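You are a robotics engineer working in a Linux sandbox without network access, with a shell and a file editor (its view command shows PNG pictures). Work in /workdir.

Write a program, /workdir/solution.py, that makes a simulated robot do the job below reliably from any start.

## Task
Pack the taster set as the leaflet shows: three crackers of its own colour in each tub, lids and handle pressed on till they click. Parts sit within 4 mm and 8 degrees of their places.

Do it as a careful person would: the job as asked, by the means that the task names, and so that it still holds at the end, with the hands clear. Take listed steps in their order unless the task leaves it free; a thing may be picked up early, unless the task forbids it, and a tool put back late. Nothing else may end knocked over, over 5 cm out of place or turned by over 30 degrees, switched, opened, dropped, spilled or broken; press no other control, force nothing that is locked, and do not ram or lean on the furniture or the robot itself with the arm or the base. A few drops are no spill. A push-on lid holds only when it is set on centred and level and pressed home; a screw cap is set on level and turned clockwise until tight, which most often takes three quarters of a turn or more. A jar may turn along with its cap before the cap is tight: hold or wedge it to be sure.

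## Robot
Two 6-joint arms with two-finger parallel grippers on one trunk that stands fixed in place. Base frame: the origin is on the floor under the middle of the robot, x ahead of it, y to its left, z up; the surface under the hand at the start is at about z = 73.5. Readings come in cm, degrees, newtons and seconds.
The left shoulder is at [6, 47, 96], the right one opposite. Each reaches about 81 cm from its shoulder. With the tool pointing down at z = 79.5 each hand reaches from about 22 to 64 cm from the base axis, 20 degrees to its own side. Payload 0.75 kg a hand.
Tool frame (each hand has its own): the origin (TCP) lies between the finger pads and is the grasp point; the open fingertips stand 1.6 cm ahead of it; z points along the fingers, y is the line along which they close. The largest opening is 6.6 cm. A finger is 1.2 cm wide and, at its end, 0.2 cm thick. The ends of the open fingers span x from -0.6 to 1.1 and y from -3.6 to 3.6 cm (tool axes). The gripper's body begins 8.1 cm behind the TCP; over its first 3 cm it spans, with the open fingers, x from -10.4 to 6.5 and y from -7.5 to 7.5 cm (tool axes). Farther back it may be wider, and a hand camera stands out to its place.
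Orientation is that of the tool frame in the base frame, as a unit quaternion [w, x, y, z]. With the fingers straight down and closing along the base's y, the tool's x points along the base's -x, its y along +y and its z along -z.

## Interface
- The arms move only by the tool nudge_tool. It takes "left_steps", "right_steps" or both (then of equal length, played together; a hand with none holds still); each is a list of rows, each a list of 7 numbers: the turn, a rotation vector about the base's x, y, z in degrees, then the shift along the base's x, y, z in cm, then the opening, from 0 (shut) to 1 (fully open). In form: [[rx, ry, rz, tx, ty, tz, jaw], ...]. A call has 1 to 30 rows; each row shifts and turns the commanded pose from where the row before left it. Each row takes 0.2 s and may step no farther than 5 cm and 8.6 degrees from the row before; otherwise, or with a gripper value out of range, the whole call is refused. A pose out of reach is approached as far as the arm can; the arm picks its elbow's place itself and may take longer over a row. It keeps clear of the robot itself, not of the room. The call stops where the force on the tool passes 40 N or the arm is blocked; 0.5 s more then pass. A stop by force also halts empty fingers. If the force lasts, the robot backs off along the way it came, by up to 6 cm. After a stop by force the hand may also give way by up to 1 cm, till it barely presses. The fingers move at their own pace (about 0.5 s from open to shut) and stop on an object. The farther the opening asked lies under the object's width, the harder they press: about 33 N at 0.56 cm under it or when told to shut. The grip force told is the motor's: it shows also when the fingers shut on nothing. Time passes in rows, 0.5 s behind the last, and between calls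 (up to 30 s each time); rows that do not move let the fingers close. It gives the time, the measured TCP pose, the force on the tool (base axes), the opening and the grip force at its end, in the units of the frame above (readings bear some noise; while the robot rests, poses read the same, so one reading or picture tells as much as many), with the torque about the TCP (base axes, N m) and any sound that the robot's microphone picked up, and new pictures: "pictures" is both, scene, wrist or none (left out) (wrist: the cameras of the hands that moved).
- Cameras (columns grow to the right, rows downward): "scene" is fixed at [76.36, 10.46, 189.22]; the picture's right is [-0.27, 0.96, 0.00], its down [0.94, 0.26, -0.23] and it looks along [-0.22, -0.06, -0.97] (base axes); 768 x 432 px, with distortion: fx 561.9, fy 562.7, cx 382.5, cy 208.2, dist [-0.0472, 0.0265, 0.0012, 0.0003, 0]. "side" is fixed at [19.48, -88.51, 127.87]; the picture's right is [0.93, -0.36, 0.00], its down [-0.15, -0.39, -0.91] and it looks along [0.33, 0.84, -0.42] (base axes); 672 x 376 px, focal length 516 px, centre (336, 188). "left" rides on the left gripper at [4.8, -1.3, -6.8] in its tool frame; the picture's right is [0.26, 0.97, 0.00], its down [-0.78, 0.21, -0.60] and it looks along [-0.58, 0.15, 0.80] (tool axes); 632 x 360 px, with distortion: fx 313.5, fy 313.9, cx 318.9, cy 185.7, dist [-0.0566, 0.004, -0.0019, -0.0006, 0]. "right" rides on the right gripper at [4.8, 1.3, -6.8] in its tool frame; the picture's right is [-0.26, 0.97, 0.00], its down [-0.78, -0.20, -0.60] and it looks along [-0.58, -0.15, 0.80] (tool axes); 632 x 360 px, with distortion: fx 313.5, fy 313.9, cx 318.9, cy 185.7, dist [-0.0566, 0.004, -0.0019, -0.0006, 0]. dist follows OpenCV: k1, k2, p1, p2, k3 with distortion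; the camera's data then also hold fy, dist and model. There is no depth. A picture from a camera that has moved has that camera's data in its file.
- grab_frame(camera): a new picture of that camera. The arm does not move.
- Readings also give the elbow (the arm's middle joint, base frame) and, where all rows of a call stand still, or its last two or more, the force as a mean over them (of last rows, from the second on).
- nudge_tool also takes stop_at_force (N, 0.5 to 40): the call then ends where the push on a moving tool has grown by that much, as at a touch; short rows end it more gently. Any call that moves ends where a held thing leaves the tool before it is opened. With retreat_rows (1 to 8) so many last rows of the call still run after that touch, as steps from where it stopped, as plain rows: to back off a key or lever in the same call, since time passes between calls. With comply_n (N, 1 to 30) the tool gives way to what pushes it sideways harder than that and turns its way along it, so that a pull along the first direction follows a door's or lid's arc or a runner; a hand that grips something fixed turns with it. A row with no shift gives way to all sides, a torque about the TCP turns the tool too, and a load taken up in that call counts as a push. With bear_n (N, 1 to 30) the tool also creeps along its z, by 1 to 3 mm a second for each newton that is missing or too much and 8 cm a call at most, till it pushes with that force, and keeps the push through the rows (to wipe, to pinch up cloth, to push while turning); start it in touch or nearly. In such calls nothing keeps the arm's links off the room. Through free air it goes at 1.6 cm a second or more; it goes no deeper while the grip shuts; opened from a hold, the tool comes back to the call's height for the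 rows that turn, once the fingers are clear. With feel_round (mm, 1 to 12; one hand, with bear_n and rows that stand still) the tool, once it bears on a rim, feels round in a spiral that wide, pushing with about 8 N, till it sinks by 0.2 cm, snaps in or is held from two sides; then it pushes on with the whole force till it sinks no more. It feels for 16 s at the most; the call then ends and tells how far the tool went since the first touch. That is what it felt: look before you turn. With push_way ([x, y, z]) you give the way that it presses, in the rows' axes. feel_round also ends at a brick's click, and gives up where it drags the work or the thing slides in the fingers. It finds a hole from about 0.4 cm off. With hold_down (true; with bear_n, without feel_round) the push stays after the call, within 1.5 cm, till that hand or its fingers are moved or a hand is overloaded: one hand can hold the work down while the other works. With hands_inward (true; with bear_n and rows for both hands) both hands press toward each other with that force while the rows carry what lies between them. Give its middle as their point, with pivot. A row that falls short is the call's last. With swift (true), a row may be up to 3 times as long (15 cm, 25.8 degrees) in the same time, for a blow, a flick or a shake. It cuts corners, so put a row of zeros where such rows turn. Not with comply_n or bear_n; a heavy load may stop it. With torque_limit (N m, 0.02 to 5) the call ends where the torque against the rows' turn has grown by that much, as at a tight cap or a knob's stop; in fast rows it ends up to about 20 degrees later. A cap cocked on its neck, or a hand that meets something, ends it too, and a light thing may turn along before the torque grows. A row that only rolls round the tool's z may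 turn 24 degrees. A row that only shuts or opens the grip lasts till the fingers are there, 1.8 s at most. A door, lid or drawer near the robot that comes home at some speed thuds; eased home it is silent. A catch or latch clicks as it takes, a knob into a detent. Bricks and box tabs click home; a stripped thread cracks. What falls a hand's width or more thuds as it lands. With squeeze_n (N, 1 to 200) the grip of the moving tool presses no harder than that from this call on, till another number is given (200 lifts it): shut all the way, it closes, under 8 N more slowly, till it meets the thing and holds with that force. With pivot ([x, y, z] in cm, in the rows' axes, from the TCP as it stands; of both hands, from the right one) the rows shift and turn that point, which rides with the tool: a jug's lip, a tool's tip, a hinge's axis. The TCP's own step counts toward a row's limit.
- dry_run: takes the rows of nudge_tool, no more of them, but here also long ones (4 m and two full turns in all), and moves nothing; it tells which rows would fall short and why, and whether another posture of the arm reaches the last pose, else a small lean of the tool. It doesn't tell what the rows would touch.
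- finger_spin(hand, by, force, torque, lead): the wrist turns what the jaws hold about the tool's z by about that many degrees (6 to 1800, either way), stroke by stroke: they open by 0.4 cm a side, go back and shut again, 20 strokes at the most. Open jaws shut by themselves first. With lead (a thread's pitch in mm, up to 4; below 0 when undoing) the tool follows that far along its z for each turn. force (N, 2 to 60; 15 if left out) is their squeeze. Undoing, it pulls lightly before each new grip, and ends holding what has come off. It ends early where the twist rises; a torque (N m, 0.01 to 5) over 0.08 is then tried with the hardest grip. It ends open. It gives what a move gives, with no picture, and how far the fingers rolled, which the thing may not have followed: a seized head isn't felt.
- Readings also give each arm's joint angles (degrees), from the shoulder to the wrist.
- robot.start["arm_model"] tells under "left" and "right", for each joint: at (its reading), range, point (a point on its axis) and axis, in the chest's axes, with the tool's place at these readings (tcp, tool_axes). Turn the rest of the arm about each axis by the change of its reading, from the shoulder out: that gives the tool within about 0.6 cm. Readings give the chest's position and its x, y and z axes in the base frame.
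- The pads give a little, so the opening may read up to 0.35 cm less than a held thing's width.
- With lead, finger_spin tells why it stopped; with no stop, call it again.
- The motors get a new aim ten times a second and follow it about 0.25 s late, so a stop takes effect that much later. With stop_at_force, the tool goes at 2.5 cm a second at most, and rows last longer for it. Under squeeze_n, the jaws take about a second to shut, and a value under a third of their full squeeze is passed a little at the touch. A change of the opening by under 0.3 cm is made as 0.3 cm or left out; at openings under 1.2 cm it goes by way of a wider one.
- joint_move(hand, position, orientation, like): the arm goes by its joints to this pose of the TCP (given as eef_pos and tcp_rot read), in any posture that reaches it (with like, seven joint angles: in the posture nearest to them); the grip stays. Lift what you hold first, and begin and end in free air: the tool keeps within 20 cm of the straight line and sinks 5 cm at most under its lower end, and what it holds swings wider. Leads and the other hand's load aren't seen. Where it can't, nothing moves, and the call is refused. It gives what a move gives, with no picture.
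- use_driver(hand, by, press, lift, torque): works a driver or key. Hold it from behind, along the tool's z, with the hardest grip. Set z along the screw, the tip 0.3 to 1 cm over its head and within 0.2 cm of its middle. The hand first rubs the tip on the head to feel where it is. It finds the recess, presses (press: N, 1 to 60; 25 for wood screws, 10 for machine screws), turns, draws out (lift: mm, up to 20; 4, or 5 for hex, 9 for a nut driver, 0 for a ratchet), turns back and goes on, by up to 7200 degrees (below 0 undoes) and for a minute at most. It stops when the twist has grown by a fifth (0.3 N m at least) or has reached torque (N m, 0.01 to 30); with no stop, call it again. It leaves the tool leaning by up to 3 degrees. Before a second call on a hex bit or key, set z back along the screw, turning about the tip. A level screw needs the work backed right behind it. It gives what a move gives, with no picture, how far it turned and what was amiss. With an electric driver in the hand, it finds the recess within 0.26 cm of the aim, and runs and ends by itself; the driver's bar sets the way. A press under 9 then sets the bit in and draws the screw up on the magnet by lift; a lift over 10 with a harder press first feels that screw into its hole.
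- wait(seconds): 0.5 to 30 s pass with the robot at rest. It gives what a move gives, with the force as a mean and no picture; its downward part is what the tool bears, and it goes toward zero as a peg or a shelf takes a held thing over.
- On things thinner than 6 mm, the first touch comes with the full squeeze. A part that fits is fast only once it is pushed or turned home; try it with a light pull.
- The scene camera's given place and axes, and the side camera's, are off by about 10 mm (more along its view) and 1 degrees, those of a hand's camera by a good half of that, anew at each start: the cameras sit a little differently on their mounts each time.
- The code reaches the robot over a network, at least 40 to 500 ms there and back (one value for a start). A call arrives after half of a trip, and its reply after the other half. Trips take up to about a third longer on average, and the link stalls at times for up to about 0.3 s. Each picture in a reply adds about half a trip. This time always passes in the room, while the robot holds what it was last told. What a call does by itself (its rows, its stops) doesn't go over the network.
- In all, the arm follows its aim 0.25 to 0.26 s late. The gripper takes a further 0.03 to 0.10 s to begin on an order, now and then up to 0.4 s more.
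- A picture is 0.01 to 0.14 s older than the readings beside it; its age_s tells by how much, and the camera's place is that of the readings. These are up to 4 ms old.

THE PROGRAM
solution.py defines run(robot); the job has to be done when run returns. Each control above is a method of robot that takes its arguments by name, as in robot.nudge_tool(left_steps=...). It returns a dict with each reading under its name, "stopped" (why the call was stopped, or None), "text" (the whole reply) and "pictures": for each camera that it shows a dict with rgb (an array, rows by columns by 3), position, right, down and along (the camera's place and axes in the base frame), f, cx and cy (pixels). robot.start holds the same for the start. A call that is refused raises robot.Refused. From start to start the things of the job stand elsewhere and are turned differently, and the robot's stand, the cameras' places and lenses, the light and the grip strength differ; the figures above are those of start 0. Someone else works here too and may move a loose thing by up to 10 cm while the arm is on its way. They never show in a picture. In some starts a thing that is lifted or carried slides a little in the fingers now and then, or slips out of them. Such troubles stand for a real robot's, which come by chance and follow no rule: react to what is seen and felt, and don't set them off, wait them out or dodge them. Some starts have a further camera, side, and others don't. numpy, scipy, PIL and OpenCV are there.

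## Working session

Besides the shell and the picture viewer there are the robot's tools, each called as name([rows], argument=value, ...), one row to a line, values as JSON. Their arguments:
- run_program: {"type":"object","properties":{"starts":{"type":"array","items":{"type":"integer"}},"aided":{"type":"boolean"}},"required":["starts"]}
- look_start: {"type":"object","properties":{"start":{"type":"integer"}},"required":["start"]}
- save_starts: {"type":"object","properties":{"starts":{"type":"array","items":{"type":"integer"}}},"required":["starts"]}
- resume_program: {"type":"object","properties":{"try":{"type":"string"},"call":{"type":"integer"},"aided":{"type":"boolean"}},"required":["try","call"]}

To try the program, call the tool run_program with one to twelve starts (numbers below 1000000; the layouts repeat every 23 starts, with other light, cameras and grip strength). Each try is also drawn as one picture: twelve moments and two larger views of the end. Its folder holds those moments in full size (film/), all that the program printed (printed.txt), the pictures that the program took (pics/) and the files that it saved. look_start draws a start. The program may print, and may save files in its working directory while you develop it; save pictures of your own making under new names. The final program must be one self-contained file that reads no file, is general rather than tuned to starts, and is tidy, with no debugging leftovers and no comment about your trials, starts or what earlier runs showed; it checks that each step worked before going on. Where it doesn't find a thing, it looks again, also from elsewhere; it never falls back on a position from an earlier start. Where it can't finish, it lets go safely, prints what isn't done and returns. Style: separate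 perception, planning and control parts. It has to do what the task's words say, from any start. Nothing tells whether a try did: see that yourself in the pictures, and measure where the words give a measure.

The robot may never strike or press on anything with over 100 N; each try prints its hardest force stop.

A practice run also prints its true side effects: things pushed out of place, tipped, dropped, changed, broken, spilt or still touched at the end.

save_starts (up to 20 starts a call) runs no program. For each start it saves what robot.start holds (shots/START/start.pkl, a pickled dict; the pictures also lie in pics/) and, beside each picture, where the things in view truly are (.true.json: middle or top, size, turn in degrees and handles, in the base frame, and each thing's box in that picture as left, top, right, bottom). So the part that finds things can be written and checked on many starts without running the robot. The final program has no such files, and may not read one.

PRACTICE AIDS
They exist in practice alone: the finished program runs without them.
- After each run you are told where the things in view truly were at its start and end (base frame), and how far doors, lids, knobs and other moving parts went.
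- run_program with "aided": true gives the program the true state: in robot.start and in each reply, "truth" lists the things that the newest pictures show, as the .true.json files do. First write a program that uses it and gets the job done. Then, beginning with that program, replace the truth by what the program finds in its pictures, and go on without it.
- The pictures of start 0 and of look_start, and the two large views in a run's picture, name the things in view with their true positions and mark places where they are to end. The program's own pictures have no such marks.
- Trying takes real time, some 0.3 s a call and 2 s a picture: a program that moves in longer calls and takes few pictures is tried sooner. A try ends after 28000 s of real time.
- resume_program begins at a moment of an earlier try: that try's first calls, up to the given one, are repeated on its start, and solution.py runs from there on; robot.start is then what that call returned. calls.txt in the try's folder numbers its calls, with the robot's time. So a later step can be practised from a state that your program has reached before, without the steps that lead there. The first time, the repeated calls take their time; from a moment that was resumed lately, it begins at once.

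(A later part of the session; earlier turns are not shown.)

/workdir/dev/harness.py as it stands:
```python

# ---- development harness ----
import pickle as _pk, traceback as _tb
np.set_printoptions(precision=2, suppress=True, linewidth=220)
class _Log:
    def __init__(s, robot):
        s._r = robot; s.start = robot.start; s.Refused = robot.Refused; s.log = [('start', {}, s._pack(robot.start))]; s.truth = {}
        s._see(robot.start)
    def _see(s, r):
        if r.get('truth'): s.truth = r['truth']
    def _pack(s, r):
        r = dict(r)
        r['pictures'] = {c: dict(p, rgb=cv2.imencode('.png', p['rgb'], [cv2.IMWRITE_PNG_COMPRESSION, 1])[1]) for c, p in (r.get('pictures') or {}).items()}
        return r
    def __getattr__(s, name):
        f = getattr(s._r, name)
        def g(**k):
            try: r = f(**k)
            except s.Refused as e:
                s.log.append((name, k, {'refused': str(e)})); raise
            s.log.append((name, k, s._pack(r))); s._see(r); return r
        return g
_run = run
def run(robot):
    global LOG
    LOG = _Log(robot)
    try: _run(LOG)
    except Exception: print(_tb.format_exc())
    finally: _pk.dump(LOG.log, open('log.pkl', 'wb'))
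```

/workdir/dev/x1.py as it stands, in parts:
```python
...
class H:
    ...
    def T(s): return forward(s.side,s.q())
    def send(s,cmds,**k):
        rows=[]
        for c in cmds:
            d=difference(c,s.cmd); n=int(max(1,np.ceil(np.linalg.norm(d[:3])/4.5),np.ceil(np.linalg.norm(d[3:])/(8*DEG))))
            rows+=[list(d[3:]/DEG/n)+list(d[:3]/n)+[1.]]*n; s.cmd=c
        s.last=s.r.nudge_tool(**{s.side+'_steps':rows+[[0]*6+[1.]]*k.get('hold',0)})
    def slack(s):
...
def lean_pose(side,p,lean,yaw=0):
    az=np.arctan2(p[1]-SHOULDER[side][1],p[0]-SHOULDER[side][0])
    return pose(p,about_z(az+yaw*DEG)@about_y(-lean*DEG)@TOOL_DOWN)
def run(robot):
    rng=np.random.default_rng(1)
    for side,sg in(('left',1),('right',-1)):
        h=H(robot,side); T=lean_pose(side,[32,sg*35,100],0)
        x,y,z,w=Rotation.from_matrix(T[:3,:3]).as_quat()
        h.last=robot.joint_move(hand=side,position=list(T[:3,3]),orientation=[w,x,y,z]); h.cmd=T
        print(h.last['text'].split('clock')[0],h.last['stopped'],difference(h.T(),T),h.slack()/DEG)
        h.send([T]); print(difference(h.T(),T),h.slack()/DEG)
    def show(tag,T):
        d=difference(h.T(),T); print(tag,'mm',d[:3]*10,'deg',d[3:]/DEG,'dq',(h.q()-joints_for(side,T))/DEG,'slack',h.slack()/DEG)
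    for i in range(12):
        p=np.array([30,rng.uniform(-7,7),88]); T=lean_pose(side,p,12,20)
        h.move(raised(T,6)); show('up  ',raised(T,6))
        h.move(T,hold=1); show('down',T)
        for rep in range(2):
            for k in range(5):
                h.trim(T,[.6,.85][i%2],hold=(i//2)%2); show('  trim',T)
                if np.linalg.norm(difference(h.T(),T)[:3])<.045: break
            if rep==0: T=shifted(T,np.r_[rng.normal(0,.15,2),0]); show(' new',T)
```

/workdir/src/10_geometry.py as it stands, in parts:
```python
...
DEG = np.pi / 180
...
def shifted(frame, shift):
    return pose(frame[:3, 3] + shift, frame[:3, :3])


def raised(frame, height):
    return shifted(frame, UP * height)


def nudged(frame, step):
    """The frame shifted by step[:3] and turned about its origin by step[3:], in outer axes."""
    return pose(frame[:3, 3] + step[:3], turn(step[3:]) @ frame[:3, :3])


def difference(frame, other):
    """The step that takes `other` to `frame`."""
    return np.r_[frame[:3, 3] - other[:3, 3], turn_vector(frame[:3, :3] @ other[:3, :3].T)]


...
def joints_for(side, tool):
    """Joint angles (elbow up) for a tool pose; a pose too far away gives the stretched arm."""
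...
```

```bash
cd /workdir; head -60 runs/008_start15/printed.txt
```

```text
 None [-0.04 -0.11 -0.51  0.01  0.03 -0.  ] [ 0.22 -0.62  0.52  0.01 -0.61  0.17]
[-0.08 -0.09 -0.55  0.01  0.03 -0.  ] [ 0.22 -0.56  0.38  0.01 -0.53  0.17]
 None [-0.02  0.08 -0.52 -0.01  0.02 -0.  ] [-0.17 -0.56  0.45  0.01 -0.48 -0.24]
[-0.1   0.05 -0.56 -0.01  0.02 -0.  ] [-0.18 -0.43  0.23  0.01 -0.4  -0.25]
up   mm [-2.2  -2.36  2.7 ] deg [-0.05  0.01 -0.04] dq [ 0.1  -0.74  0.69 -0.05  0.07  0.17] slack [-0.    1.61 -1.19  0.3   0.25 -0.42]
down mm [-2.   -1.26  1.5 ] deg [0.04 0.06 0.13] dq [ 0.1  -0.49  0.56  0.1  -0.06 -0.08] slack [-0.2   1.36 -0.06  0.2  -0.26 -0.34]
  trim mm [-0.8  -1.16 -2.9 ] deg [-0.19  0.34 -0.01] dq [-0.06  0.15  0.31  0.26 -0.11 -0.16] slack [-0.16  1.2  -0.56  0.04 -0.21 -0.25]
  trim mm [-0.   -0.56 -0.7 ] deg [0.04 0.05 0.29] dq [-0.08 -0.03  0.2   0.16 -0.15 -0.45] slack [-0.15 -0.54 -0.66  0.14 -0.17  0.03]
  trim mm [-0.3   0.44  0.4 ] deg [0.29 0.12 0.21] dq [-0.06 -0.08  0.11  0.36 -0.19 -0.43] slack [ 0.07 -0.49 -0.65 -0.06 -0.13  0.01]
  trim mm [-1.2  -0.96 -1.7 ] deg [0.12 0.14 0.14] dq [-0.01 -0.16  0.64  0.28 -0.5  -0.3 ] slack [-0.16 -0.42 -0.19  0.02  0.18 -0.11]
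  trim mm [-1.3  -1.56 -1.1 ] deg [-0.03  0.29  0.31] dq [-0.08 -0.18  0.52  0.38 -0.14 -0.55] slack [-0.16 -0.54 -0.44 -0.08 -0.18  0.14]
 new mm [-2.53 -2.05 -1.1 ] deg [-0.03  0.29  0.31] dq [ 0.02 -0.37  0.86  0.37 -0.29 -0.46] slack [-0.16 -0.54 -0.44 -0.08 -0.18  0.14]
  trim mm [-1.03 -1.15  0.5 ] deg [ 0.28 -0.02  0.04] dq [-0.01 -0.47  0.77  0.18 -0.54 -0.16] slack [-0.26  0.89 -0.97  0.11  0.07 -0.16]
  trim mm [0.57 1.25 2.9 ] deg [ 0.76 -0.23  0.18] dq [-0.07 -0.4   0.22  0.28 -0.57 -0.41] slack [-0.24  1.09 -0.78  0.01  0.09  0.09]
  trim mm [-0.33 -2.05 -1.2 ] deg [0.12 0.14 0.14] dq [-0.16 -0.3   0.78  0.31 -0.49 -0.47] slack [-0.15  1.17 -0.05 -0.02  0.02  0.14]
  trim mm [-0.43 -2.45 -2.9 ] deg [-0.12  0.07  0.13] dq [-0.11 -0.14  0.82  0.09 -0.52 -0.32] slack [ 0.08  1.13 -0.75  0.2   0.04 -0.01]
  trim mm [1.17 0.85 2.  ] deg [ 0.51 -0.11 -0.05] dq [-0.13 -0.19  0.01  0.21 -0.3  -0.19] slack [ 0.19 -0.53 -0.36  0.07 -0.17 -0.14]
up   mm [ 0.8  -0.01  1.5 ] deg [ 0.17 -0.35 -0.27] dq [ 0.03 -0.25  0.19 -0.29 -0.27  0.29] slack [ 0.07  1.12 -0.69  0.04  0.59 -0.04]
down mm [ 0.7  -0.51  1.4 ] deg [ 0.01 -0.19 -0.17] dq [-0.02 -0.2   0.1  -0.21 -0.01  0.2 ] slack [ 0.09  1.08  0.4   0.25 -0.31 -0.23]
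  trim mm [0.7  1.19 0.6 ] deg [ 0.18 -0.22  0.07] dq [ 0.03  0.11 -0.29 -0.12 -0.07 -0.03] slack [ 0.13  0.97 -0.13  0.16 -0.25 -0.01]
  trim mm [-0.2  -0.71 -0.7 ] deg [-0.07 -0.14  0.16] dq [ 0.03 -0.14  0.39 -0.13 -0.24 -0.13] slack [ 0.13 -0.65  0.1   0.17 -0.08  0.09]
  trim mm [0.3  0.29 0.6 ] deg [ 0.33 -0.22 -0.01] dq [ 0.   -0.26  0.41 -0.04 -0.55 -0.03] slack [ 0.15  0.9  -0.62  0.08  0.23 -0.01]
  trim mm [-1.   -1.61 -3.  ] deg [-0.22  0.05  0.02] dq [ 0.04 -0.14  0.81 -0.05 -0.45 -0.  ] slack [ 0.12  0.78  0.11  0.09  0.13 -0.04]
  trim mm [0.2  1.09 2.4 ] deg [ 0.34 -0.23  0.07] dq [ 0.05 -0.18 -0.08 -0.05 -0.14 -0.03] slack [ 0.11 -0.77  0.07  0.09 -0.18 -0.01]
 new mm [-1.16  0.42  2.4 ] deg [ 0.34 -0.23  0.07] dq [ 0.14 -0.49  0.49 -0.06 -0.41  0.05] slack [ 0.11 -0.77  0.07  0.09 -0.18 -0.01]
  trim mm [-0.96  1.32  3.2 ] deg [ 0.58 -0.31  0.06] dq [ 0.16 -0.51  0.41 -0.04 -0.57  0.06] slack [-0.22  1.07 -0.46  0.07 -0.02 -0.02]
  trim mm [-0.86  0.32 -1.  ] deg [ 0.1  -0.12 -0.08] dq [ 0.12 -0.1   0.39 -0.09 -0.46  0.19] slack [-0.33  0.91  0.55  0.13 -0.13 -0.15]
  trim mm [ 1.34 -2.48 -2.6 ] deg [-0.22  0.08 -0.31] dq [-0.21 -0.11  0.68 -0.03 -0.34  0.08] slack [-0.08 -0.85  0.26  0.07 -0.24 -0.04]
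  trim mm [2.04 1.52 4.4 ] deg [ 0.67 -0.21 -0.17] dq [-0.15 -0.23 -0.32  0.11 -0.14 -0.01] slack [ 0.25 -0.77  0.22 -0.08 -0.45  0.05]
  trim mm [-0.96 -0.98 -3.  ] deg [ 0.02 -0.05  0.09] dq [ 0.05 -0.21  0.98 -0.   -0.81 -0.1 ] slack [ 0.16  0.88 -0.41  0.04  0.22  0.14]
up   mm [-0.4   0.82  1.7 ] deg [ 0.27 -0.06 -0.03] dq [ 0.06 -0.12 -0.07  0.05 -0.08  0.07] slack [-0.16 -0.76 -0.43 -0.02  0.4   0.07]
down mm [ 0.9  -1.58  1.6 ] deg [ 0.19  0.06 -0.34] dq [-0.19 -0.45  0.52  0.13 -0.23  0.1 ] slack [ 0.03  1.32 -0.02 -0.14 -0.09 -0.04]
  trim mm [ 1.   -2.28 -3.6 ] deg [-0.21  0.12 -0.01] dq [-0.21  0.03  0.62  0.08 -0.39 -0.26] slack [ 0.24  1.19 -0.72 -0.09  0.07  0.32]
  trim mm [1.1  1.02 2.5 ] deg [ 0.67 -0.31 -0.13] dq [-0.05 -0.37  0.29  0.03 -0.65  0.02] slack [ 0.27 -0.32 -0.67 -0.05  0.33  0.05]
  trim mm [-0.6   0.72  3.4 ] deg [ 0.42 -0.24  0.12] dq [ 0.1  -0.46  0.23 -0.02 -0.25 -0.04] slack [ 0.17  0.98 -0.9   0.    0.59  0.1 ]
  trim mm [-0.9   0.62  3.9 ] deg [0.03 0.02 0.14] dq [ 0.1  -0.19 -0.41  0.01  0.59  0.  ] slack [-0.15  1.07 -0.25 -0.03 -0.26  0.07]
  trim mm [1.4  0.62 2.1 ] deg [ 0.18 -0.14 -0.04] dq [-0.09 -0.02 -0.35 -0.04  0.15 -0.03] slack [-0.07  1.34 -0.45  0.02  0.19  0.1 ]
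 new mm [0.53 0.07 2.1 ] deg [ 0.18 -0.14 -0.04] dq [-0.03 -0.22  0.02 -0.04 -0.02  0.02] slack [-0.07  1.34 -0.45  0.02  0.19  0.1 ]
  trim mm [ 0.23 -0.13 -0.4 ] deg [ 0.03  0.03 -0.02] dq [-0.04  0.01  0.06  0.05 -0.08 -0.04] slack [ 0.12  1.32 -0.49 -0.07  0.24  0.16]
  trim mm [ 0.03 -0.53 -0.3 ] deg [-0.05  0.13 -0.17] dq [-0.05 -0.02  0.09  0.08  0.03  0.11] slack [ 0.15 -0.54 -0.52 -0.1   0.14  0.01]
  trim mm [0.93 0.17 1.3 ] deg [ 0.1  -0.2  -0.21] dq [-0.02 -0.09 -0.08 -0.18 -0.03  0.24] slack [ 0.14  0.63 -0.46  0.16  0.19 -0.12]
  trim mm [-0.57 -1.83 -1.5 ] deg [-0.3   0.04  0.06] dq [ 0.   -0.13  0.49 -0.09 -0.07 -0.05] slack [ 0.2   0.74 -0.17  0.07  0.23  0.16]
  trim mm [-1.67 -2.03 -1.3 ] deg [-0.45  0.21 -0.  ] dq [ 0.07 -0.14  0.45 -0.03  0.18  0.1 ] slack [ 0.17  0.85 -0.69  0.01 -0.02  0.02]
up   mm [-1.   -0.36  0.9 ] deg [ 0.13 -0.25 -0.24] dq [ 0.17 -0.36  0.38 -0.24 -0.3   0.47] slack [-0.27 -0.53  0.12  0.25 -0.02 -0.45]
down mm [-0.9  -2.26 -0.6 ] deg [-0.17  0.07  0.12] dq [-0.06 -0.25  0.51  0.01 -0.07 -0.19] slack [-0.04  1.12 -0.01  0.24 -0.25 -0.06]
  trim mm [-1.4  -0.76 -2.6 ] deg [-0.07  0.29  0.23] dq [-0.01  0.13  0.33  0.34 -0.21 -0.43] slack [ 0.1   0.97 -0.72 -0.09 -0.11  0.18]
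  trim mm [1.3  0.94 2.4 ] deg [ 0.62 -0.18  0.27] dq [-0.18 -0.26  0.01  0.37 -0.31 -0.67] slack [-0.01 -0.56 -0.57 -0.12 -0.01  0.42]
  trim mm [-0.4  -2.46 -1.4 ] deg [-0.    0.09 -0.2 ] dq [-0.15 -0.24  0.68  0.11 -0.4  -0.03] slack [ 0.12  0.87 -0.04  0.14  0.08  0.45]
  trim mm [-0.1  -0.56 -0.2 ] deg [ 0.16  0.09 -0.36] dq [-0.07 -0.12  0.27  0.15 -0.25  0.2 ] slack [ 0.16  0.86 -0.42  0.1  -0.07  0.21]
  trim mm [-0.1  -0.46 -0.2 ] deg [ 0.16  0.09 -0.36] dq [-0.06 -0.11  0.25  0.15 -0.24  0.21] slack [ 0.16  0.89 -0.5   0.1  -0.08  0.2 ]
 new mm [-0.14 -1.28 -0.2 ] deg [ 0.16  0.09 -0.36] dq [-0.12 -0.23  0.44  0.17 -0.31  0.14] slack [ 0.16  0.89 -0.5   0.1  -0.08  0.2 ]
  trim mm [0.46 0.92 0.6 ] deg [ 0.31 -0.08 -0.47] dq [ 0.01 -0.06  0.01  0.03 -0.3   0.44] slack [ 0.1   0.84 -0.3   0.24 -0.09 -0.1 ]
  trim mm [-1.94 -2.08  0.1 ] deg [ 0.18  0.26 -0.43] dq [-0.04 -0.49  0.8   0.33 -0.34  0.22] slack [ 0.15 -0.37 -0.18 -0.06 -0.05  0.13]
  trim mm [-0.94 -1.28  0.3 ] deg [ 0.32  0.07 -0.36] dq [-0.06 -0.42  0.66  0.26 -0.48  0.14] slack [-0.12  1.05 -0.84  0.01  0.1   0.21]
  trim mm [0.16 0.52 0.5 ] deg [ 0.39 -0.01 -0.37] dq [-0.04 -0.14  0.18  0.2  -0.4   0.21] slack [-0.15  1.03 -0.69  0.07  0.01  0.14]
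  trim mm [-1.84 -3.28 -3.1 ] deg [-0.15  0.3  -0.51] dq [-0.06 -0.22  1.    0.15 -0.53  0.34] slack [-0.12  1.1  -0.31  0.12  0.14  0.01]
up   mm [-0.9  -1.66 -0.1 ] deg [-0.04  0.01 -0.28] dq [ 0.02 -0.35  0.58 -0.07 -0.22  0.31] slack [ 0.08  1.23 -1.08 -0.18  0.54 -0.06]
down mm [-2.2  -2.66 -0.5 ] deg [-0.03  0.12  0.22] dq [ 0.02 -0.51  0.96  0.17 -0.35 -0.31] slack [ 0.06  1.37 -0.46  0.08  0.03  0.06]
  trim mm [-2.2  -2.36 -3.9 ] deg [-0.26  0.21  0.22] dq [ 0.05 -0.05  0.86  0.13 -0.45 -0.27] slack [-0.16  1.3  -1.06  0.12  0.13  0.02]
  trim mm [1.2  1.44 1.8 ] deg [ 0.61 -0.08  0.12] dq [-0.15 -0.12 -0.08  0.37 -0.34 -0.45] slack [-0.04 -0.57 -0.65 -0.12  0.02  0.2 ]
```

```bash
cd /workdir; python - <<'E'
s=open('dev/x1.py').read()
s=s[:s.index("    for i in range(12):")]+'''
    for i in range(16):
        p=np.array([rng.uniform(28,36),rng.uniform(-12,7),86]); T=lean_pose(side,p,[15,25][i//8],20)
        back=[[0,0,3],[.5,0,3],[0,-1,3],[.5,-1.5,1.5]][i%4]; back=np.array(back,float)
        h.send([raised(T,5)]); c=T
        print('case',i,back,'dq',(joints_for(side,T)-joints_for(side,shifted(T,back)))/DEG)
        for k in range(5):
            b=shifted(c,back)
            h.send([b,b,shifted(c,back*.6),shifted(c,back*.25),c],hold=0)
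            d=difference(h.T(),T); print('  mm',d[:3]*10,'deg',d[3:]/DEG)
            if k==3: T=shifted(T,np.r_[rng.normal(0,.15,2),0]); d=difference(h.T(),T)
            c=nudged(c,-d*([1,1,1,1,1,1] if k==0 else [1,1,1,0,0,0]))
        T0=h.T(); c=h.cmd
        h.send([c]); print('  rest',difference(h.T(),T0)[:3]*10)
        h.send([raised(c,-.3),raised(c,-.6)]); print('  d.6',difference(h.T(),T0)[:3]*10)
        h.send([raised(c,-1.),raised(c,-1.5)]); print('  d1.5',difference(h.T(),T0)[:3]*10)
'''
open('dev/x2.py','w').write(s)
E
cat src/10_geometry.py dev/x2.py dev/harness.py > solution.py
```

```text
(no output)
```

run_program(starts=[15], aided=true)

```text
start 15: the program ran to its end; ended at 195 s after 148 calls; force stops 0; side effects: none; picture: runs/009_start15/film.png
truly, at the start (base frame, cm): pink tub carrier middle [45.3, 3.0, 74.7], turned 178.0 degrees; green taster tub middle [42.6, -25.7, 77.1], turned 43.0 degrees; green wheel cracker middle [44.6, 33.2, 74.7], turned -163.0 degrees; green wheel cracker middle [43.8, 20.2, 74.7], turned 109.0 degrees; green wheel cracker middle [56.7, 32.6, 74.7], turned -119.0 degrees; orange taster tub middle [50.4, -37.4, 77.1], turned -163.0 degrees; orange wheel cracker middle [39.2, 23.0, 74.7], turned -127.0 degrees; orange wheel cracker middle [52.1, 35.2, 74.7], turned 56.0 degrees; orange wheel cracker middle [51.4, 22.7, 74.7], turned 39.0 degrees; red taster tub middle [54.5, -26.7, 77.1], turned 42.0 degrees; red wheel cracker middle [47.0, 37.7, 74.7], turned 53.0 degrees; red wheel cracker middle [46.7, 25.6, 74.7], turned -45.0 degrees; red wheel cracker middle [53.8, 27.5, 74.7], turned 142.0 degrees; green taster lid middle [69.8, -39.4, 74.1], turned 50.0 degrees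; orange taster lid middle [68.8, -17.4, 74.1], turned 1.0 degrees; red taster lid middle [45.6, -9.9, 74.1], turned -35.0 degrees
truly, at the end (base frame, cm): pink tub carrier middle [45.3, 3.0, 74.7], turned 178.0 degrees; green taster tub middle [42.6, -25.7, 77.1], turned 43.0 degrees; green wheel cracker middle [44.6, 33.2, 74.7], turned -163.0 degrees; green wheel cracker middle [43.8, 20.2, 74.7], turned 109.0 degrees; green wheel cracker middle [56.7, 32.6, 74.7], turned -119.0 degrees; orange taster tub middle [50.4, -37.4, 77.1], turned -163.0 degrees; orange wheel cracker middle [39.2, 23.0, 74.7], turned -127.0 degrees; orange wheel cracker middle [52.1, 35.2, 74.7], turned 56.0 degrees; orange wheel cracker middle [51.4, 22.7, 74.7], turned 39.0 degrees; red taster tub middle [54.5, -26.7, 77.1], turned 42.0 degrees; red wheel cracker middle [47.0, 37.7, 74.7], turned 53.0 degrees; red wheel cracker middle [46.7, 25.6, 74.7], turned -45.0 degrees; red wheel cracker middle [53.8, 27.5, 74.7], turned 142.0 degrees; green taster lid middle [69.8, -39.4, 74.1], turned 50.0 degrees; orange taster lid middle [68.8, -17.4, 74.1], turned 1.0 degrees; red taster lid middle [45.6, -9.9, 74.1], turned -35.0 degrees
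 -0.2 ]
  mm [ 0.33  1.47 -0.8 ] deg [ 0.03 -0.22 -0.17]
  mm [-2.07 -0.13  0.5 ] deg [ 0.03 -0.22 -0.17]
  mm [ 0.1  -1.18  0.2 ] deg [ 0.03 -0.22 -0.17]
  rest [-0.1 -0.1 -0.2]
  d.6 [-0.4  0.  -7.1]
  d1.5 [ -0.1   0.3 -16.1]
case 10 [ 0. -1.  3.] dq [ 0.6   3.97 -0.92  0.43 -3.09 -0.27]
  mm [ -0.91  -5.8  -11.  ] deg [-1.32  0.61 -0.02]
  mm [ 1.09 -0.    1.6 ] deg [-0.02  0.01  0.03]
  mm [-1.01  0.8  -0.6 ] deg [-0.02  0.01  0.03]
  mm [ 0.79  0.5  -0.4 ] deg [-0.12 -0.05 -0.07]
  mm [-0.58  0.31  2.2 ] deg [ 0.2  -0.25 -0.02]
  rest [ 0.1  0.2 -0.1]
  d.6 [ 0.9  1.1 -5.1]
  d1.5 [  1.5   2.7 -12.1]
case 11 [ 0.5 -1.5  1.5] dq [ 1.67  2.89 -1.69 -0.49 -1.57  1.69]
  mm [-2.59 -4.7  -8.3 ] deg [-1.25  0.81 -0.02]
  mm [ 0.21 -0.9  -0.5 ] deg [ 0.21 -0.16  0.23]
  mm [-0.09  1.9  -0.4 ] deg [ 0.21 -0.16  0.23]
  mm [ 1.11 -1.1  -0.5 ] deg [ 0.21 -0.16  0.23]
  mm [ 0.87 -0.26  0.2 ] deg [ 0.21 -0.13  0.07]
  rest [0.1 0.2 0.1]
  d.6 [ 1.2  1.8 -4.4]
  d1.5 [  2.    3.6 -11.3]
case 12 [0. 0. 3.] dq [ 0.    2.53  1.88  1.22 -4.27 -1.64]
  mm [-0.13 -1.33 -5.2 ] deg [-0.8   0.21  0.1 ]
  mm [-0.43 -0.13  0.6 ] deg [0.09 0.11 0.01]
  mm [ 0.07  0.57 -1.1 ] deg [-0.05  0.1   0.08]
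  mm [0.07 0.17 1.  ] deg [0.01 0.16 0.18]
  mm [-0.37 -0.21  0.1 ] deg [0.03 0.17 0.1 ]
  rest [ 0.   0.  -0.2]
  d.6 [-0.2 -0.7 -8.2]
  d1.5 [ -0.1  -0.2 -15.6]
case 13 [0.5 0.  3. ] dq [ 0.53  2.11  2.63  1.04 -4.7  -1.1 ]
  mm [ 2.67 -1.65 -5.2 ] deg [-0.64  0.22 -0.26]
  mm [-0.93  0.05 -0.4 ] deg [0.03 0.12 0.06]
  mm [ 0.27 -0.85  0.5 ] deg [-0.07  0.19  0.16]
  mm [-0.33 -0.05  0.4 ] deg [-0.07  0.19  0.16]
  mm [1.22 0.53 0.3 ] deg [0.03 0.12 0.06]
  rest [-0.2  0.1 -0.7]
  d.6 [-0.4 -0.1 -6.6]
  d1.5 [ -1.   -0.1 -15.9]
case 14 [ 0. -1.  3.] dq [ 0.61  3.92 -0.96  0.35 -3.01 -0.19]
  mm [ 1.38 -3.94 -9.4 ] deg [-1.29  0.46 -0.17]
  mm [-0.72 -1.64 -0.7 ] deg [-0.    0.02 -0.15]
  mm [-1.12 -0.24 -1.1 ] deg [-0.06  0.23  0.06]
  mm [ 0.48 -0.04 -0.  ] deg [-0.07  0.37  0.18]
  mm [-0.59 -0.07  0.6 ] deg [0.09 0.22 0.06]
  rest [ 0.1  0.2 -0.1]
  d.6 [ 0.5  1.7 -5. ]
  d1.5 [  1.6   3.1 -10.2]
case 15 [ 0.5 -1.5  1.5] dq [ 2.25  3.14 -0.98  0.09 -2.66  1.56]
  mm [-1.62 -4.65 -5.5 ] deg [-0.75  0.5  -0.01]
  mm [-0.22 -1.05 -0.8 ] deg [-0.42  0.29 -0.05]
  mm [-0.62  0.25 -0.9 ] deg [-0.53  0.21  0.02]
  mm [-0.52  0.75 -0.5 ] deg [-0.42  0.29 -0.05]
  mm [ 0.07 -0.37 -0.3 ] deg [-0.1   0.25 -0.04]
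  rest [ 0.2  0.2 -0. ]
  d.6 [ 1.7  2.  -4.3]
  d1.5 [  2.9   3.7 -10.5]
```

```bash
cd /workdir; tail -n +5 runs/009_start15/printed.txt | head -110
```

```text
case 0 [0. 0. 3.] dq [ 0.    1.7   2.73  0.24 -4.4  -0.54]
  mm [-0.25 -2.19 -4.  ] deg [-0.67  0.21 -0.09]
  mm [ 0.65 -0.69 -1.4 ] deg [-0.43  0.14 -0.26]
  mm [0.85 0.41 0.5 ] deg [-0.34  0.06 -0.35]
  mm [-0.75 -0.19 -1.9 ] deg [-0.35  0.17  0.08]
  mm [-1.54  1.37 -0.3 ] deg [-0.27  0.06  0.23]
  rest [-0.1  0.  -0.2]
  d.6 [ 0.1  0.2 -3.7]
  d1.5 [  0.    0.1 -12.8]
case 1 [0.5 0.  3. ] dq [ 0.54  2.17  2.8   0.4  -4.99 -0.24]
  mm [ 1.75 -3.13 -3.4 ] deg [-0.56  0.11 -0.17]
  mm [ 0.15  0.27 -0.1 ] deg [0.16 0.09 0.17]
  mm [-0.15  1.47  0.2 ] deg [0.18 0.1  0.08]
  mm [-0.55 -0.53  0.  ] deg [0.1  0.19 0.09]
  mm [-0.74 -1.    0.4 ] deg [0.18 0.1  0.08]
  rest [-0.4 -0.  -1.2]
  d.6 [-0.1  0.6 -6.2]
  d1.5 [ -0.2   1.4 -15.3]
case 2 [ 0. -1.  3.] dq [ 0.94  4.31  0.14  0.39 -4.52  0.17]
  mm [-0.27 -2.14 -1.6 ] deg [-0.57  0.4  -0.08]
  mm [-0.87  0.16 -1.6 ] deg [-0.17 -0.19  0.19]
  mm [-0.47 -1.54  0.  ] deg [-0.25 -0.11  0.29]
  mm [ 0.53 -0.34  0.1 ] deg [-0.24 -0.1   0.19]
  mm [-1.31 -0.06 -2.4 ] deg [-0.54  0.1   0.3 ]
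  rest [ 0.2  0.3 -0. ]
  d.6 [ 0.7  1.6 -4. ]
  d1.5 [  1.3   2.3 -12. ]
case 3 [ 0.5 -1.5  1.5] dq [ 1.32  3.21 -2.7  -0.33 -0.65  1.42]
  mm [-1.78 -4.8  -7.2 ] deg [-1.04  0.81 -0.12]
  mm [ 0.82 -1.4  -1.3 ] deg [-0.28 -0.05 -0.06]
  mm [-1.28 -0.1  -0.5 ] deg [-0.12 -0.06 -0.06]
  mm [-0.08 -0.1  -1.1 ] deg [-0.12 -0.06 -0.06]
  mm [0.84 2.1  0.8 ] deg [ 0.04 -0.26  0.16]
  rest [0.1 0.2 0.1]
  d.6 [ 0.5  1.  -2.3]
  d1.5 [  1.2   1.6 -10.3]
case 4 [0. 0. 3.] dq [ 0.    2.71  2.03  0.58 -4.7  -0.85]
  mm [-2.62 -0.99 -3.5 ] deg [-0.65  0.3   0.26]
  mm [ 1.38  0.61 -0.4 ] deg [ 0.23 -0.1  -0.27]
  mm [ 0.48 -1.09 -0.9 ] deg [ 0.23 -0.1  -0.27]
  mm [ 0.88 -0.69  1.3 ] deg [ 0.23 -0.1  -0.27]
  mm [0.35 0.89 0.5 ] deg [ 0.16 -0.14 -0.53]
  rest [-0.1 -0.  -0.2]
  d.6 [-0.1  0.1 -5.9]
  d1.5 [ -1.   -0.8 -15.2]
case 5 [0.5 0.  3. ] dq [ 0.51  2.14  2.89  0.43 -5.05 -0.29]
  mm [ 0.47 -1.88 -2.8 ] deg [-0.23  0.2  -0.2 ]
  mm [ 0.67 -1.48  0.6 ] deg [-0.23  0.2  -0.2 ]
  mm [-1.13  0.92 -0.7 ] deg [-0.24  0.03 -0.15]
  mm [ 1.17 -0.38  0.  ] deg [-0.42  0.01  0.19]
  mm [-0.67  0.91 -0.2 ] deg [-0.4   0.16  0.28]
  rest [-0.1  0.  -0.3]
  d.6 [-0.6  0.  -6.3]
  d1.5 [ -0.5   0.4 -14.5]
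case 6 [ 0. -1.  3.] dq [ 0.61  3.75 -0.8   0.04 -3.    0.28]
  mm [-0.63 -6.61 -7.9 ] deg [-1.13  0.7   0.03]
  mm [-1.63  1.39 -0.8 ] deg [-0.04  0.13 -0.19]
  mm [-0.03  1.19 -0.3 ] deg [-0.2   0.13 -0.04]
  mm [ 1.47 -0.51  2.4 ] deg [ 0.03  0.02 -0.04]
  mm [-0.47 -0.68 -1.9 ] deg [-0.13  0.04 -0.04]
  rest [-0.1  0.3 -0.1]
  d.6 [ 0.8  1.6 -4.4]
  d1.5 [  2.2   3.6 -11.9]
case 7 [ 0.5 -1.5  1.5] dq [ 1.2   3.48 -3.42 -0.32 -0.19  1.32]
  mm [-0.65 -4.49 -8.4 ] deg [-1.32  0.66  0.11]
  mm [ 0.05 -0.29 -0.7 ] deg [-0.05 -0.04  0.11]
  mm [ 0.35 -0.89 -0.4 ] deg [-0.05 -0.04  0.11]
  mm [0.25 0.41 0.4 ] deg [-0.05 -0.2   0.09]
  mm [-0.47  2.34  1.  ] deg [ 0.36 -0.28 -0.  ]
  rest [0.1 0.2 0.1]
  d.6 [ 0.6  1.3 -3.8]
  d1.5 [  1.1   1.8 -12.2]
case 8 [0. 0. 3.] dq [ 0.    2.45  1.92  1.12 -4.23 -1.54]
  mm [ 0.82 -0.67 -4.7 ] deg [-0.58  0.39  0.16]
  mm [ 0.12 -0.57  0.3 ] deg [-0.02  0.02 -0.24]
  mm [ 0.22 -0.47  0.  ] deg [-0.02  0.02 -0.24]
  mm [0.52 0.13 0.4 ] deg [-0.    0.04 -0.33]
  mm [-2.44  0.26 -1.1 ] deg [-0.02 -0.01 -0.08]
  rest [-0.  -0.1 -0.3]
  d.6 [ 0.5  0.2 -5.6]
  d1.5 [  0.4   0.5 -13.8]
case 9 [0.5 0.  3. ] dq [ 0.58  2.55  2.47  1.66 -4.95 -1.69]
  mm [ 1.93 -1.43 -4.2 ] deg [-0.53  0.37 -0.05]
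  mm [ 0.53 -0.53  1.3 ] deg [-0.21  0.05 -0.2 ]
  mm [ 0.33  1.47 -0.8 ] deg [ 0.03 -0.22 -0.17]
  mm [-2.07 -0.13  0.5 ] deg [ 0.03 -0.22 -0.17]
  mm [ 0.1  -1.18  0.2 ] deg [ 0.03 -0.22 -0.17]
  rest [-0.1 -0.1 -0.2]
  d.6 [-0.4  0.  -7.1]
  d1.5 [ -0.1   0.3 -16.1]
case 10 [ 0. -1.  3.] dq [ 0.6   3.97 -0.92  0.43 -3.09 -0.27]
  mm [ -0.91  -5.8  -11.  ] deg [-1.32  0.61 -0.02]
  mm [ 1.09 -0.    1.6 ] deg [-0.02  0.01  0.03]
  mm [-1.01  0.8  -0.6 ] deg [-0.02  0.01  0.03]
  mm [ 0.79  0.5  -0.4 ] deg [-0.12 -0.05 -0.07]
  mm [-0.58  0.31  2.2 ] deg [ 0.2  -0.25 -0.02]
  rest [ 0.1  0.2 -0.1]
  d.6 [ 0.9  1.1 -5.1]
  d1.5 [  1.5   2.7 -12.1]
case 11 [ 0.5 -1.5  1.5] dq [ 1.67  2.89 -1.69 -0.49 -1.57  1.69]
  mm [-2.59 -4.7  -8.3 ] deg [-1.25  0.81 -0.02]
  mm [ 0.21 -0.9  -0.5 ] deg [ 0.21 -0.16  0.23]
  mm [-0.09  1.9  -0.4 ] deg [ 0.21 -0.16  0.23]
  mm [ 1.11 -1.1  -0.5 ] deg [ 0.21 -0.16  0.23]
  mm [ 0.87 -0.26  0.2 ] deg [ 0.21 -0.13  0.07]
  rest [0.1 0.2 0.1]
  d.6 [ 1.2  1.8 -4.4]
  d1.5 [  2.    3.6 -11.3]
case 12 [0. 0. 3.] dq [ 0.    2.53  1.88  1.22 -4.27 -1.64]
  mm [-0.13 -1.33 -5.2 ] deg [-0.8   0.21  0.1 ]
```

```bash
cd /workdir; sed -n 5,8p runs/009_start15/calls.txt | cut -c1-400; python - <<'E'
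s=open('dev/x1.py').read()
s=s[:s.index("    for i in range(12):")]
s=s.replace("s.last=s.r.nudge_tool(**{s.side+'_steps':rows+[[0]*6+[1.]]*k.get('hold',0)})","s.last=s.r.nudge_tool(**{s.side+'_steps':rows+[[0]*6+[1.]]*k.get('hold',0)},pictures=k.get('pic','none'))")
s+='''
    T=lean_pose(side,np.array([42,3,82.]),25,0); h.send([raised(T,12)]); h.send([raised(T,5)])
    for i,(back,fr,hold) in enumerate([([0,0,3],[.6,.25],0),([0,0,3],[.6,.25],3),([0,0,3],[.8,.6,.45,.3,.2,.12,.06,.02],2),([0,0,1.5],[.5],0)]):
        back=np.array(back,float); print('case',i); 
        for k in range(7):
            c=T; b=shifted(c,back)
            h.send([b,b]+[shifted(c,back*f) for f in fr]+[c],hold=hold,pic='wrist')
            d=difference(h.T(),T); print('  mm',d[:3]*10,'deg',d[3:]/DEG,h.last[side+'_joint angles'],h.last[side+'_force'])
    print('zero rows')
    for k in range(5):
        h.send([T],hold=2,pic='wrist'); d=difference(h.T(),T); print('  mm',d[:3]*10,'deg',d[3:]/DEG,h.last[side+'_joint angles'],h.last[side+'_force'])
'''
open('dev/x3.py','w').write(s)
E
cat src/10_geometry.py dev/x3.py dev/harness.py > solution.py
```

```text
5 7.0 s nudge_tool
6 8.6 s nudge_tool
7 10.1 s nudge_tool
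8 11.7 s nudge_tool
```

run_program(starts=[15], aided=true)

```text
start 15: the program ran to its end; ended at 73 s after 39 calls; force stops 0; side effects: none; picture: runs/010_start15/film.png
truly, at the start (base frame, cm): pink tub carrier middle [45.3, 3.0, 74.7], turned 178.0 degrees; green taster tub middle [42.6, -25.7, 77.1], turned 43.0 degrees; green wheel cracker middle [44.6, 33.2, 74.7], turned -163.0 degrees; green wheel cracker middle [43.8, 20.2, 74.7], turned 109.0 degrees; green wheel cracker middle [56.7, 32.6, 74.7], turned -119.0 degrees; orange taster tub middle [50.4, -37.4, 77.1], turned -163.0 degrees; orange wheel cracker middle [39.2, 23.0, 74.7], turned -127.0 degrees; orange wheel cracker middle [52.1, 35.2, 74.7], turned 56.0 degrees; orange wheel cracker middle [51.4, 22.7, 74.7], turned 39.0 degrees; red taster tub middle [54.5, -26.7, 77.1], turned 42.0 degrees; red wheel cracker middle [47.0, 37.7, 74.7], turned 53.0 degrees; red wheel cracker middle [46.7, 25.6, 74.7], turned -45.0 degrees; red wheel cracker middle [53.8, 27.5, 74.7], turned 142.0 degrees; green taster lid middle [69.8, -39.4, 74.1], turned 50.0 degrees; orange taster lid middle [68.8, -17.4, 74.1], turned 1.0 degrees; red taster lid middle [45.6, -9.9, 74.1], turned -35.0 degrees
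truly, at the end (base frame, cm): pink tub carrier middle [45.3, 3.0, 74.7], turned 178.0 degrees; green taster tub middle [42.6, -25.7, 77.1], turned 43.0 degrees; green wheel cracker middle [44.6, 33.2, 74.7], turned -163.0 degrees; green wheel cracker middle [43.8, 20.2, 74.7], turned 109.0 degrees; green wheel cracker middle [56.7, 32.6, 74.7], turned -119.0 degrees; orange taster tub middle [50.4, -37.4, 77.1], turned -163.0 degrees; orange wheel cracker middle [39.2, 23.0, 74.7], turned -127.0 degrees; orange wheel cracker middle [52.1, 35.2, 74.7], turned 56.0 degrees; orange wheel cracker middle [51.4, 22.7, 74.7], turned 39.0 degrees; red taster tub middle [54.5, -26.7, 77.1], turned 42.0 degrees; red wheel cracker middle [47.0, 37.7, 74.7], turned 53.0 degrees; red wheel cracker middle [46.7, 25.6, 74.7], turned -45.0 degrees; red wheel cracker middle [53.8, 27.5, 74.7], turned 142.0 degrees; green taster lid middle [69.8, -39.4, 74.1], turned 50.0 degrees; orange taster lid middle [68.8, -17.4, 74.1], turned 1.0 degrees; red taster lid middle [45.6, -9.9, 74.1], turned -35.0 degrees
 -2.8 -5.8] deg [-0.83  0.47 -0.14] [54.2, 46.8, 0.0, 68.0, -0.2, 41.2, 0.2] [1.1, 1.9, 4.1]
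  mm [-0.5 -2.3 -5.7] deg [-0.83  0.47 -0.14] [54.2, 46.9, 0.0, 67.8, -0.2, 41.3, 0.2] [1.6, 1.9, 3.5]
  mm [-0.6 -2.3 -5.4] deg [-0.83  0.47 -0.14] [54.2, 46.9, 0.0, 67.8, -0.2, 41.3, 0.2] [1.0, 1.2, 4.1]
  mm [-1.2 -3.1 -5.6] deg [-0.83  0.47 -0.14] [54.2, 46.7, 0.0, 68.2, -0.2, 41.1, 0.2] [1.0, 1.0, 3.3]
  mm [-0.8 -2.5 -6.2] deg [-0.83  0.47 -0.14] [54.2, 46.9, 0.0, 67.9, -0.2, 41.2, 0.2] [1.6, 1.4, 4.4]
case 2
  mm [-1.5 -3.4 -7.2] deg [-0.88  0.57 -0.13] [54.2, 46.8, 0.0, 68.0, -0.2, 41.3, 0.2] [-1.9, -2.7, 4.6]
  mm [-0.9 -2.2 -6.4] deg [-0.83  0.47 -0.14] [54.2, 47.0, 0.0, 67.6, -0.2, 41.4, 0.3] [-0.3, -0.4, 4.6]
  mm [-1.1 -2.5 -5.6] deg [-0.83  0.47 -0.14] [54.2, 46.8, 0.0, 67.9, -0.2, 41.3, 0.2] [0.8, 0.7, 4.1]
  mm [-0.8 -2.  -5.3] deg [-0.83  0.47 -0.14] [54.2, 46.9, 0.0, 67.6, -0.2, 41.5, 0.2] [0.6, -0.3, 4.8]
  mm [-2.2 -4.  -7.5] deg [-1.04  0.64 -0.19] [54.2, 46.8, 0.0, 68.3, -0.2, 41.2, 0.2] [-1.8, -3.4, 4.7]
  mm [-1.9 -3.6 -7.7] deg [-1.05  0.61 -0.04] [54.2, 46.9, 0.0, 68.1, -0.2, 41.2, 0.2] [-4.0, -4.6, 3.5]
  mm [-1.  -2.2 -6.1] deg [-0.83  0.47 -0.14] [54.2, 46.9, 0.0, 67.9, -0.2, 41.2, 0.2] [1.7, 1.1, 3.9]
case 3
  mm [-1.7 -3.3 -7.8] deg [-0.88  0.57 -0.13] [54.2, 46.9, 0.0, 68.1, -0.2, 41.2, 0.2] [1.9, 2.2, 2.7]
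  mm [-1.5 -3.1 -7.3] deg [-0.88  0.57 -0.13] [54.2, 46.9, 0.0, 68.0, -0.2, 41.2, 0.2] [0.3, -1.1, 2.7]
  mm [-1.8 -3.4 -8.2] deg [-0.88  0.57 -0.13] [54.3, 46.9, 0.0, 68.2, -0.2, 41.1, 0.2] [1.7, 2.7, 3.4]
  mm [-2.7 -4.  -8.7] deg [-1.24  0.79 -0.19] [54.3, 46.9, 0.0, 68.2, -0.2, 41.4, 0.3] [-2.1, -2.9, 2.9]
  mm [-2.7 -4.2 -9.4] deg [-1.09  0.74 -0.18] [54.3, 46.9, 0.0, 68.4, -0.2, 41.0, 0.3] [4.0, 4.3, 2.2]
  mm [-2.7 -4.3 -8.6] deg [-1.24  0.79 -0.19] [54.3, 46.9, 0.0, 68.2, -0.2, 41.4, 0.3] [-2.2, -4.3, 3.4]
  mm [-2.2 -3.7 -8.5] deg [-1.05  0.61 -0.04] [54.3, 46.9, 0.0, 68.2, -0.2, 41.2, 0.2] [2.2, 3.5, 2.2]
zero rows
  mm [-2.2 -3.7 -8.7] deg [-1.05  0.61 -0.04] [54.3, 46.9, 0.0, 68.3, -0.2, 41.1, 0.2] [1.8, 2.4, 2.5]
  mm [-2.3 -3.8 -9. ] deg [-1.05  0.61 -0.04] [54.3, 46.9, 0.0, 68.3, -0.2, 41.1, 0.2] [0.4, 2.1, 2.7]
  mm [-2.4 -3.8 -9. ] deg [-1.1   0.71 -0.03] [54.3, 46.9, 0.0, 68.3, -0.2, 41.1, 0.2] [0.6, 0.6, 2.3]
  mm [-2.4 -3.9 -9.3] deg [-1.1   0.71 -0.03] [54.3, 46.9, 0.0, 68.3, -0.2, 41.1, 0.2] [1.2, 0.3, 2.0]
  mm [-2.5 -4.  -9.5] deg [-1.1   0.71 -0.03] [54.3, 46.9, 0.0, 68.3, -0.2, 41.1, 0.2] [0.0, 1.2, 2.3]
```

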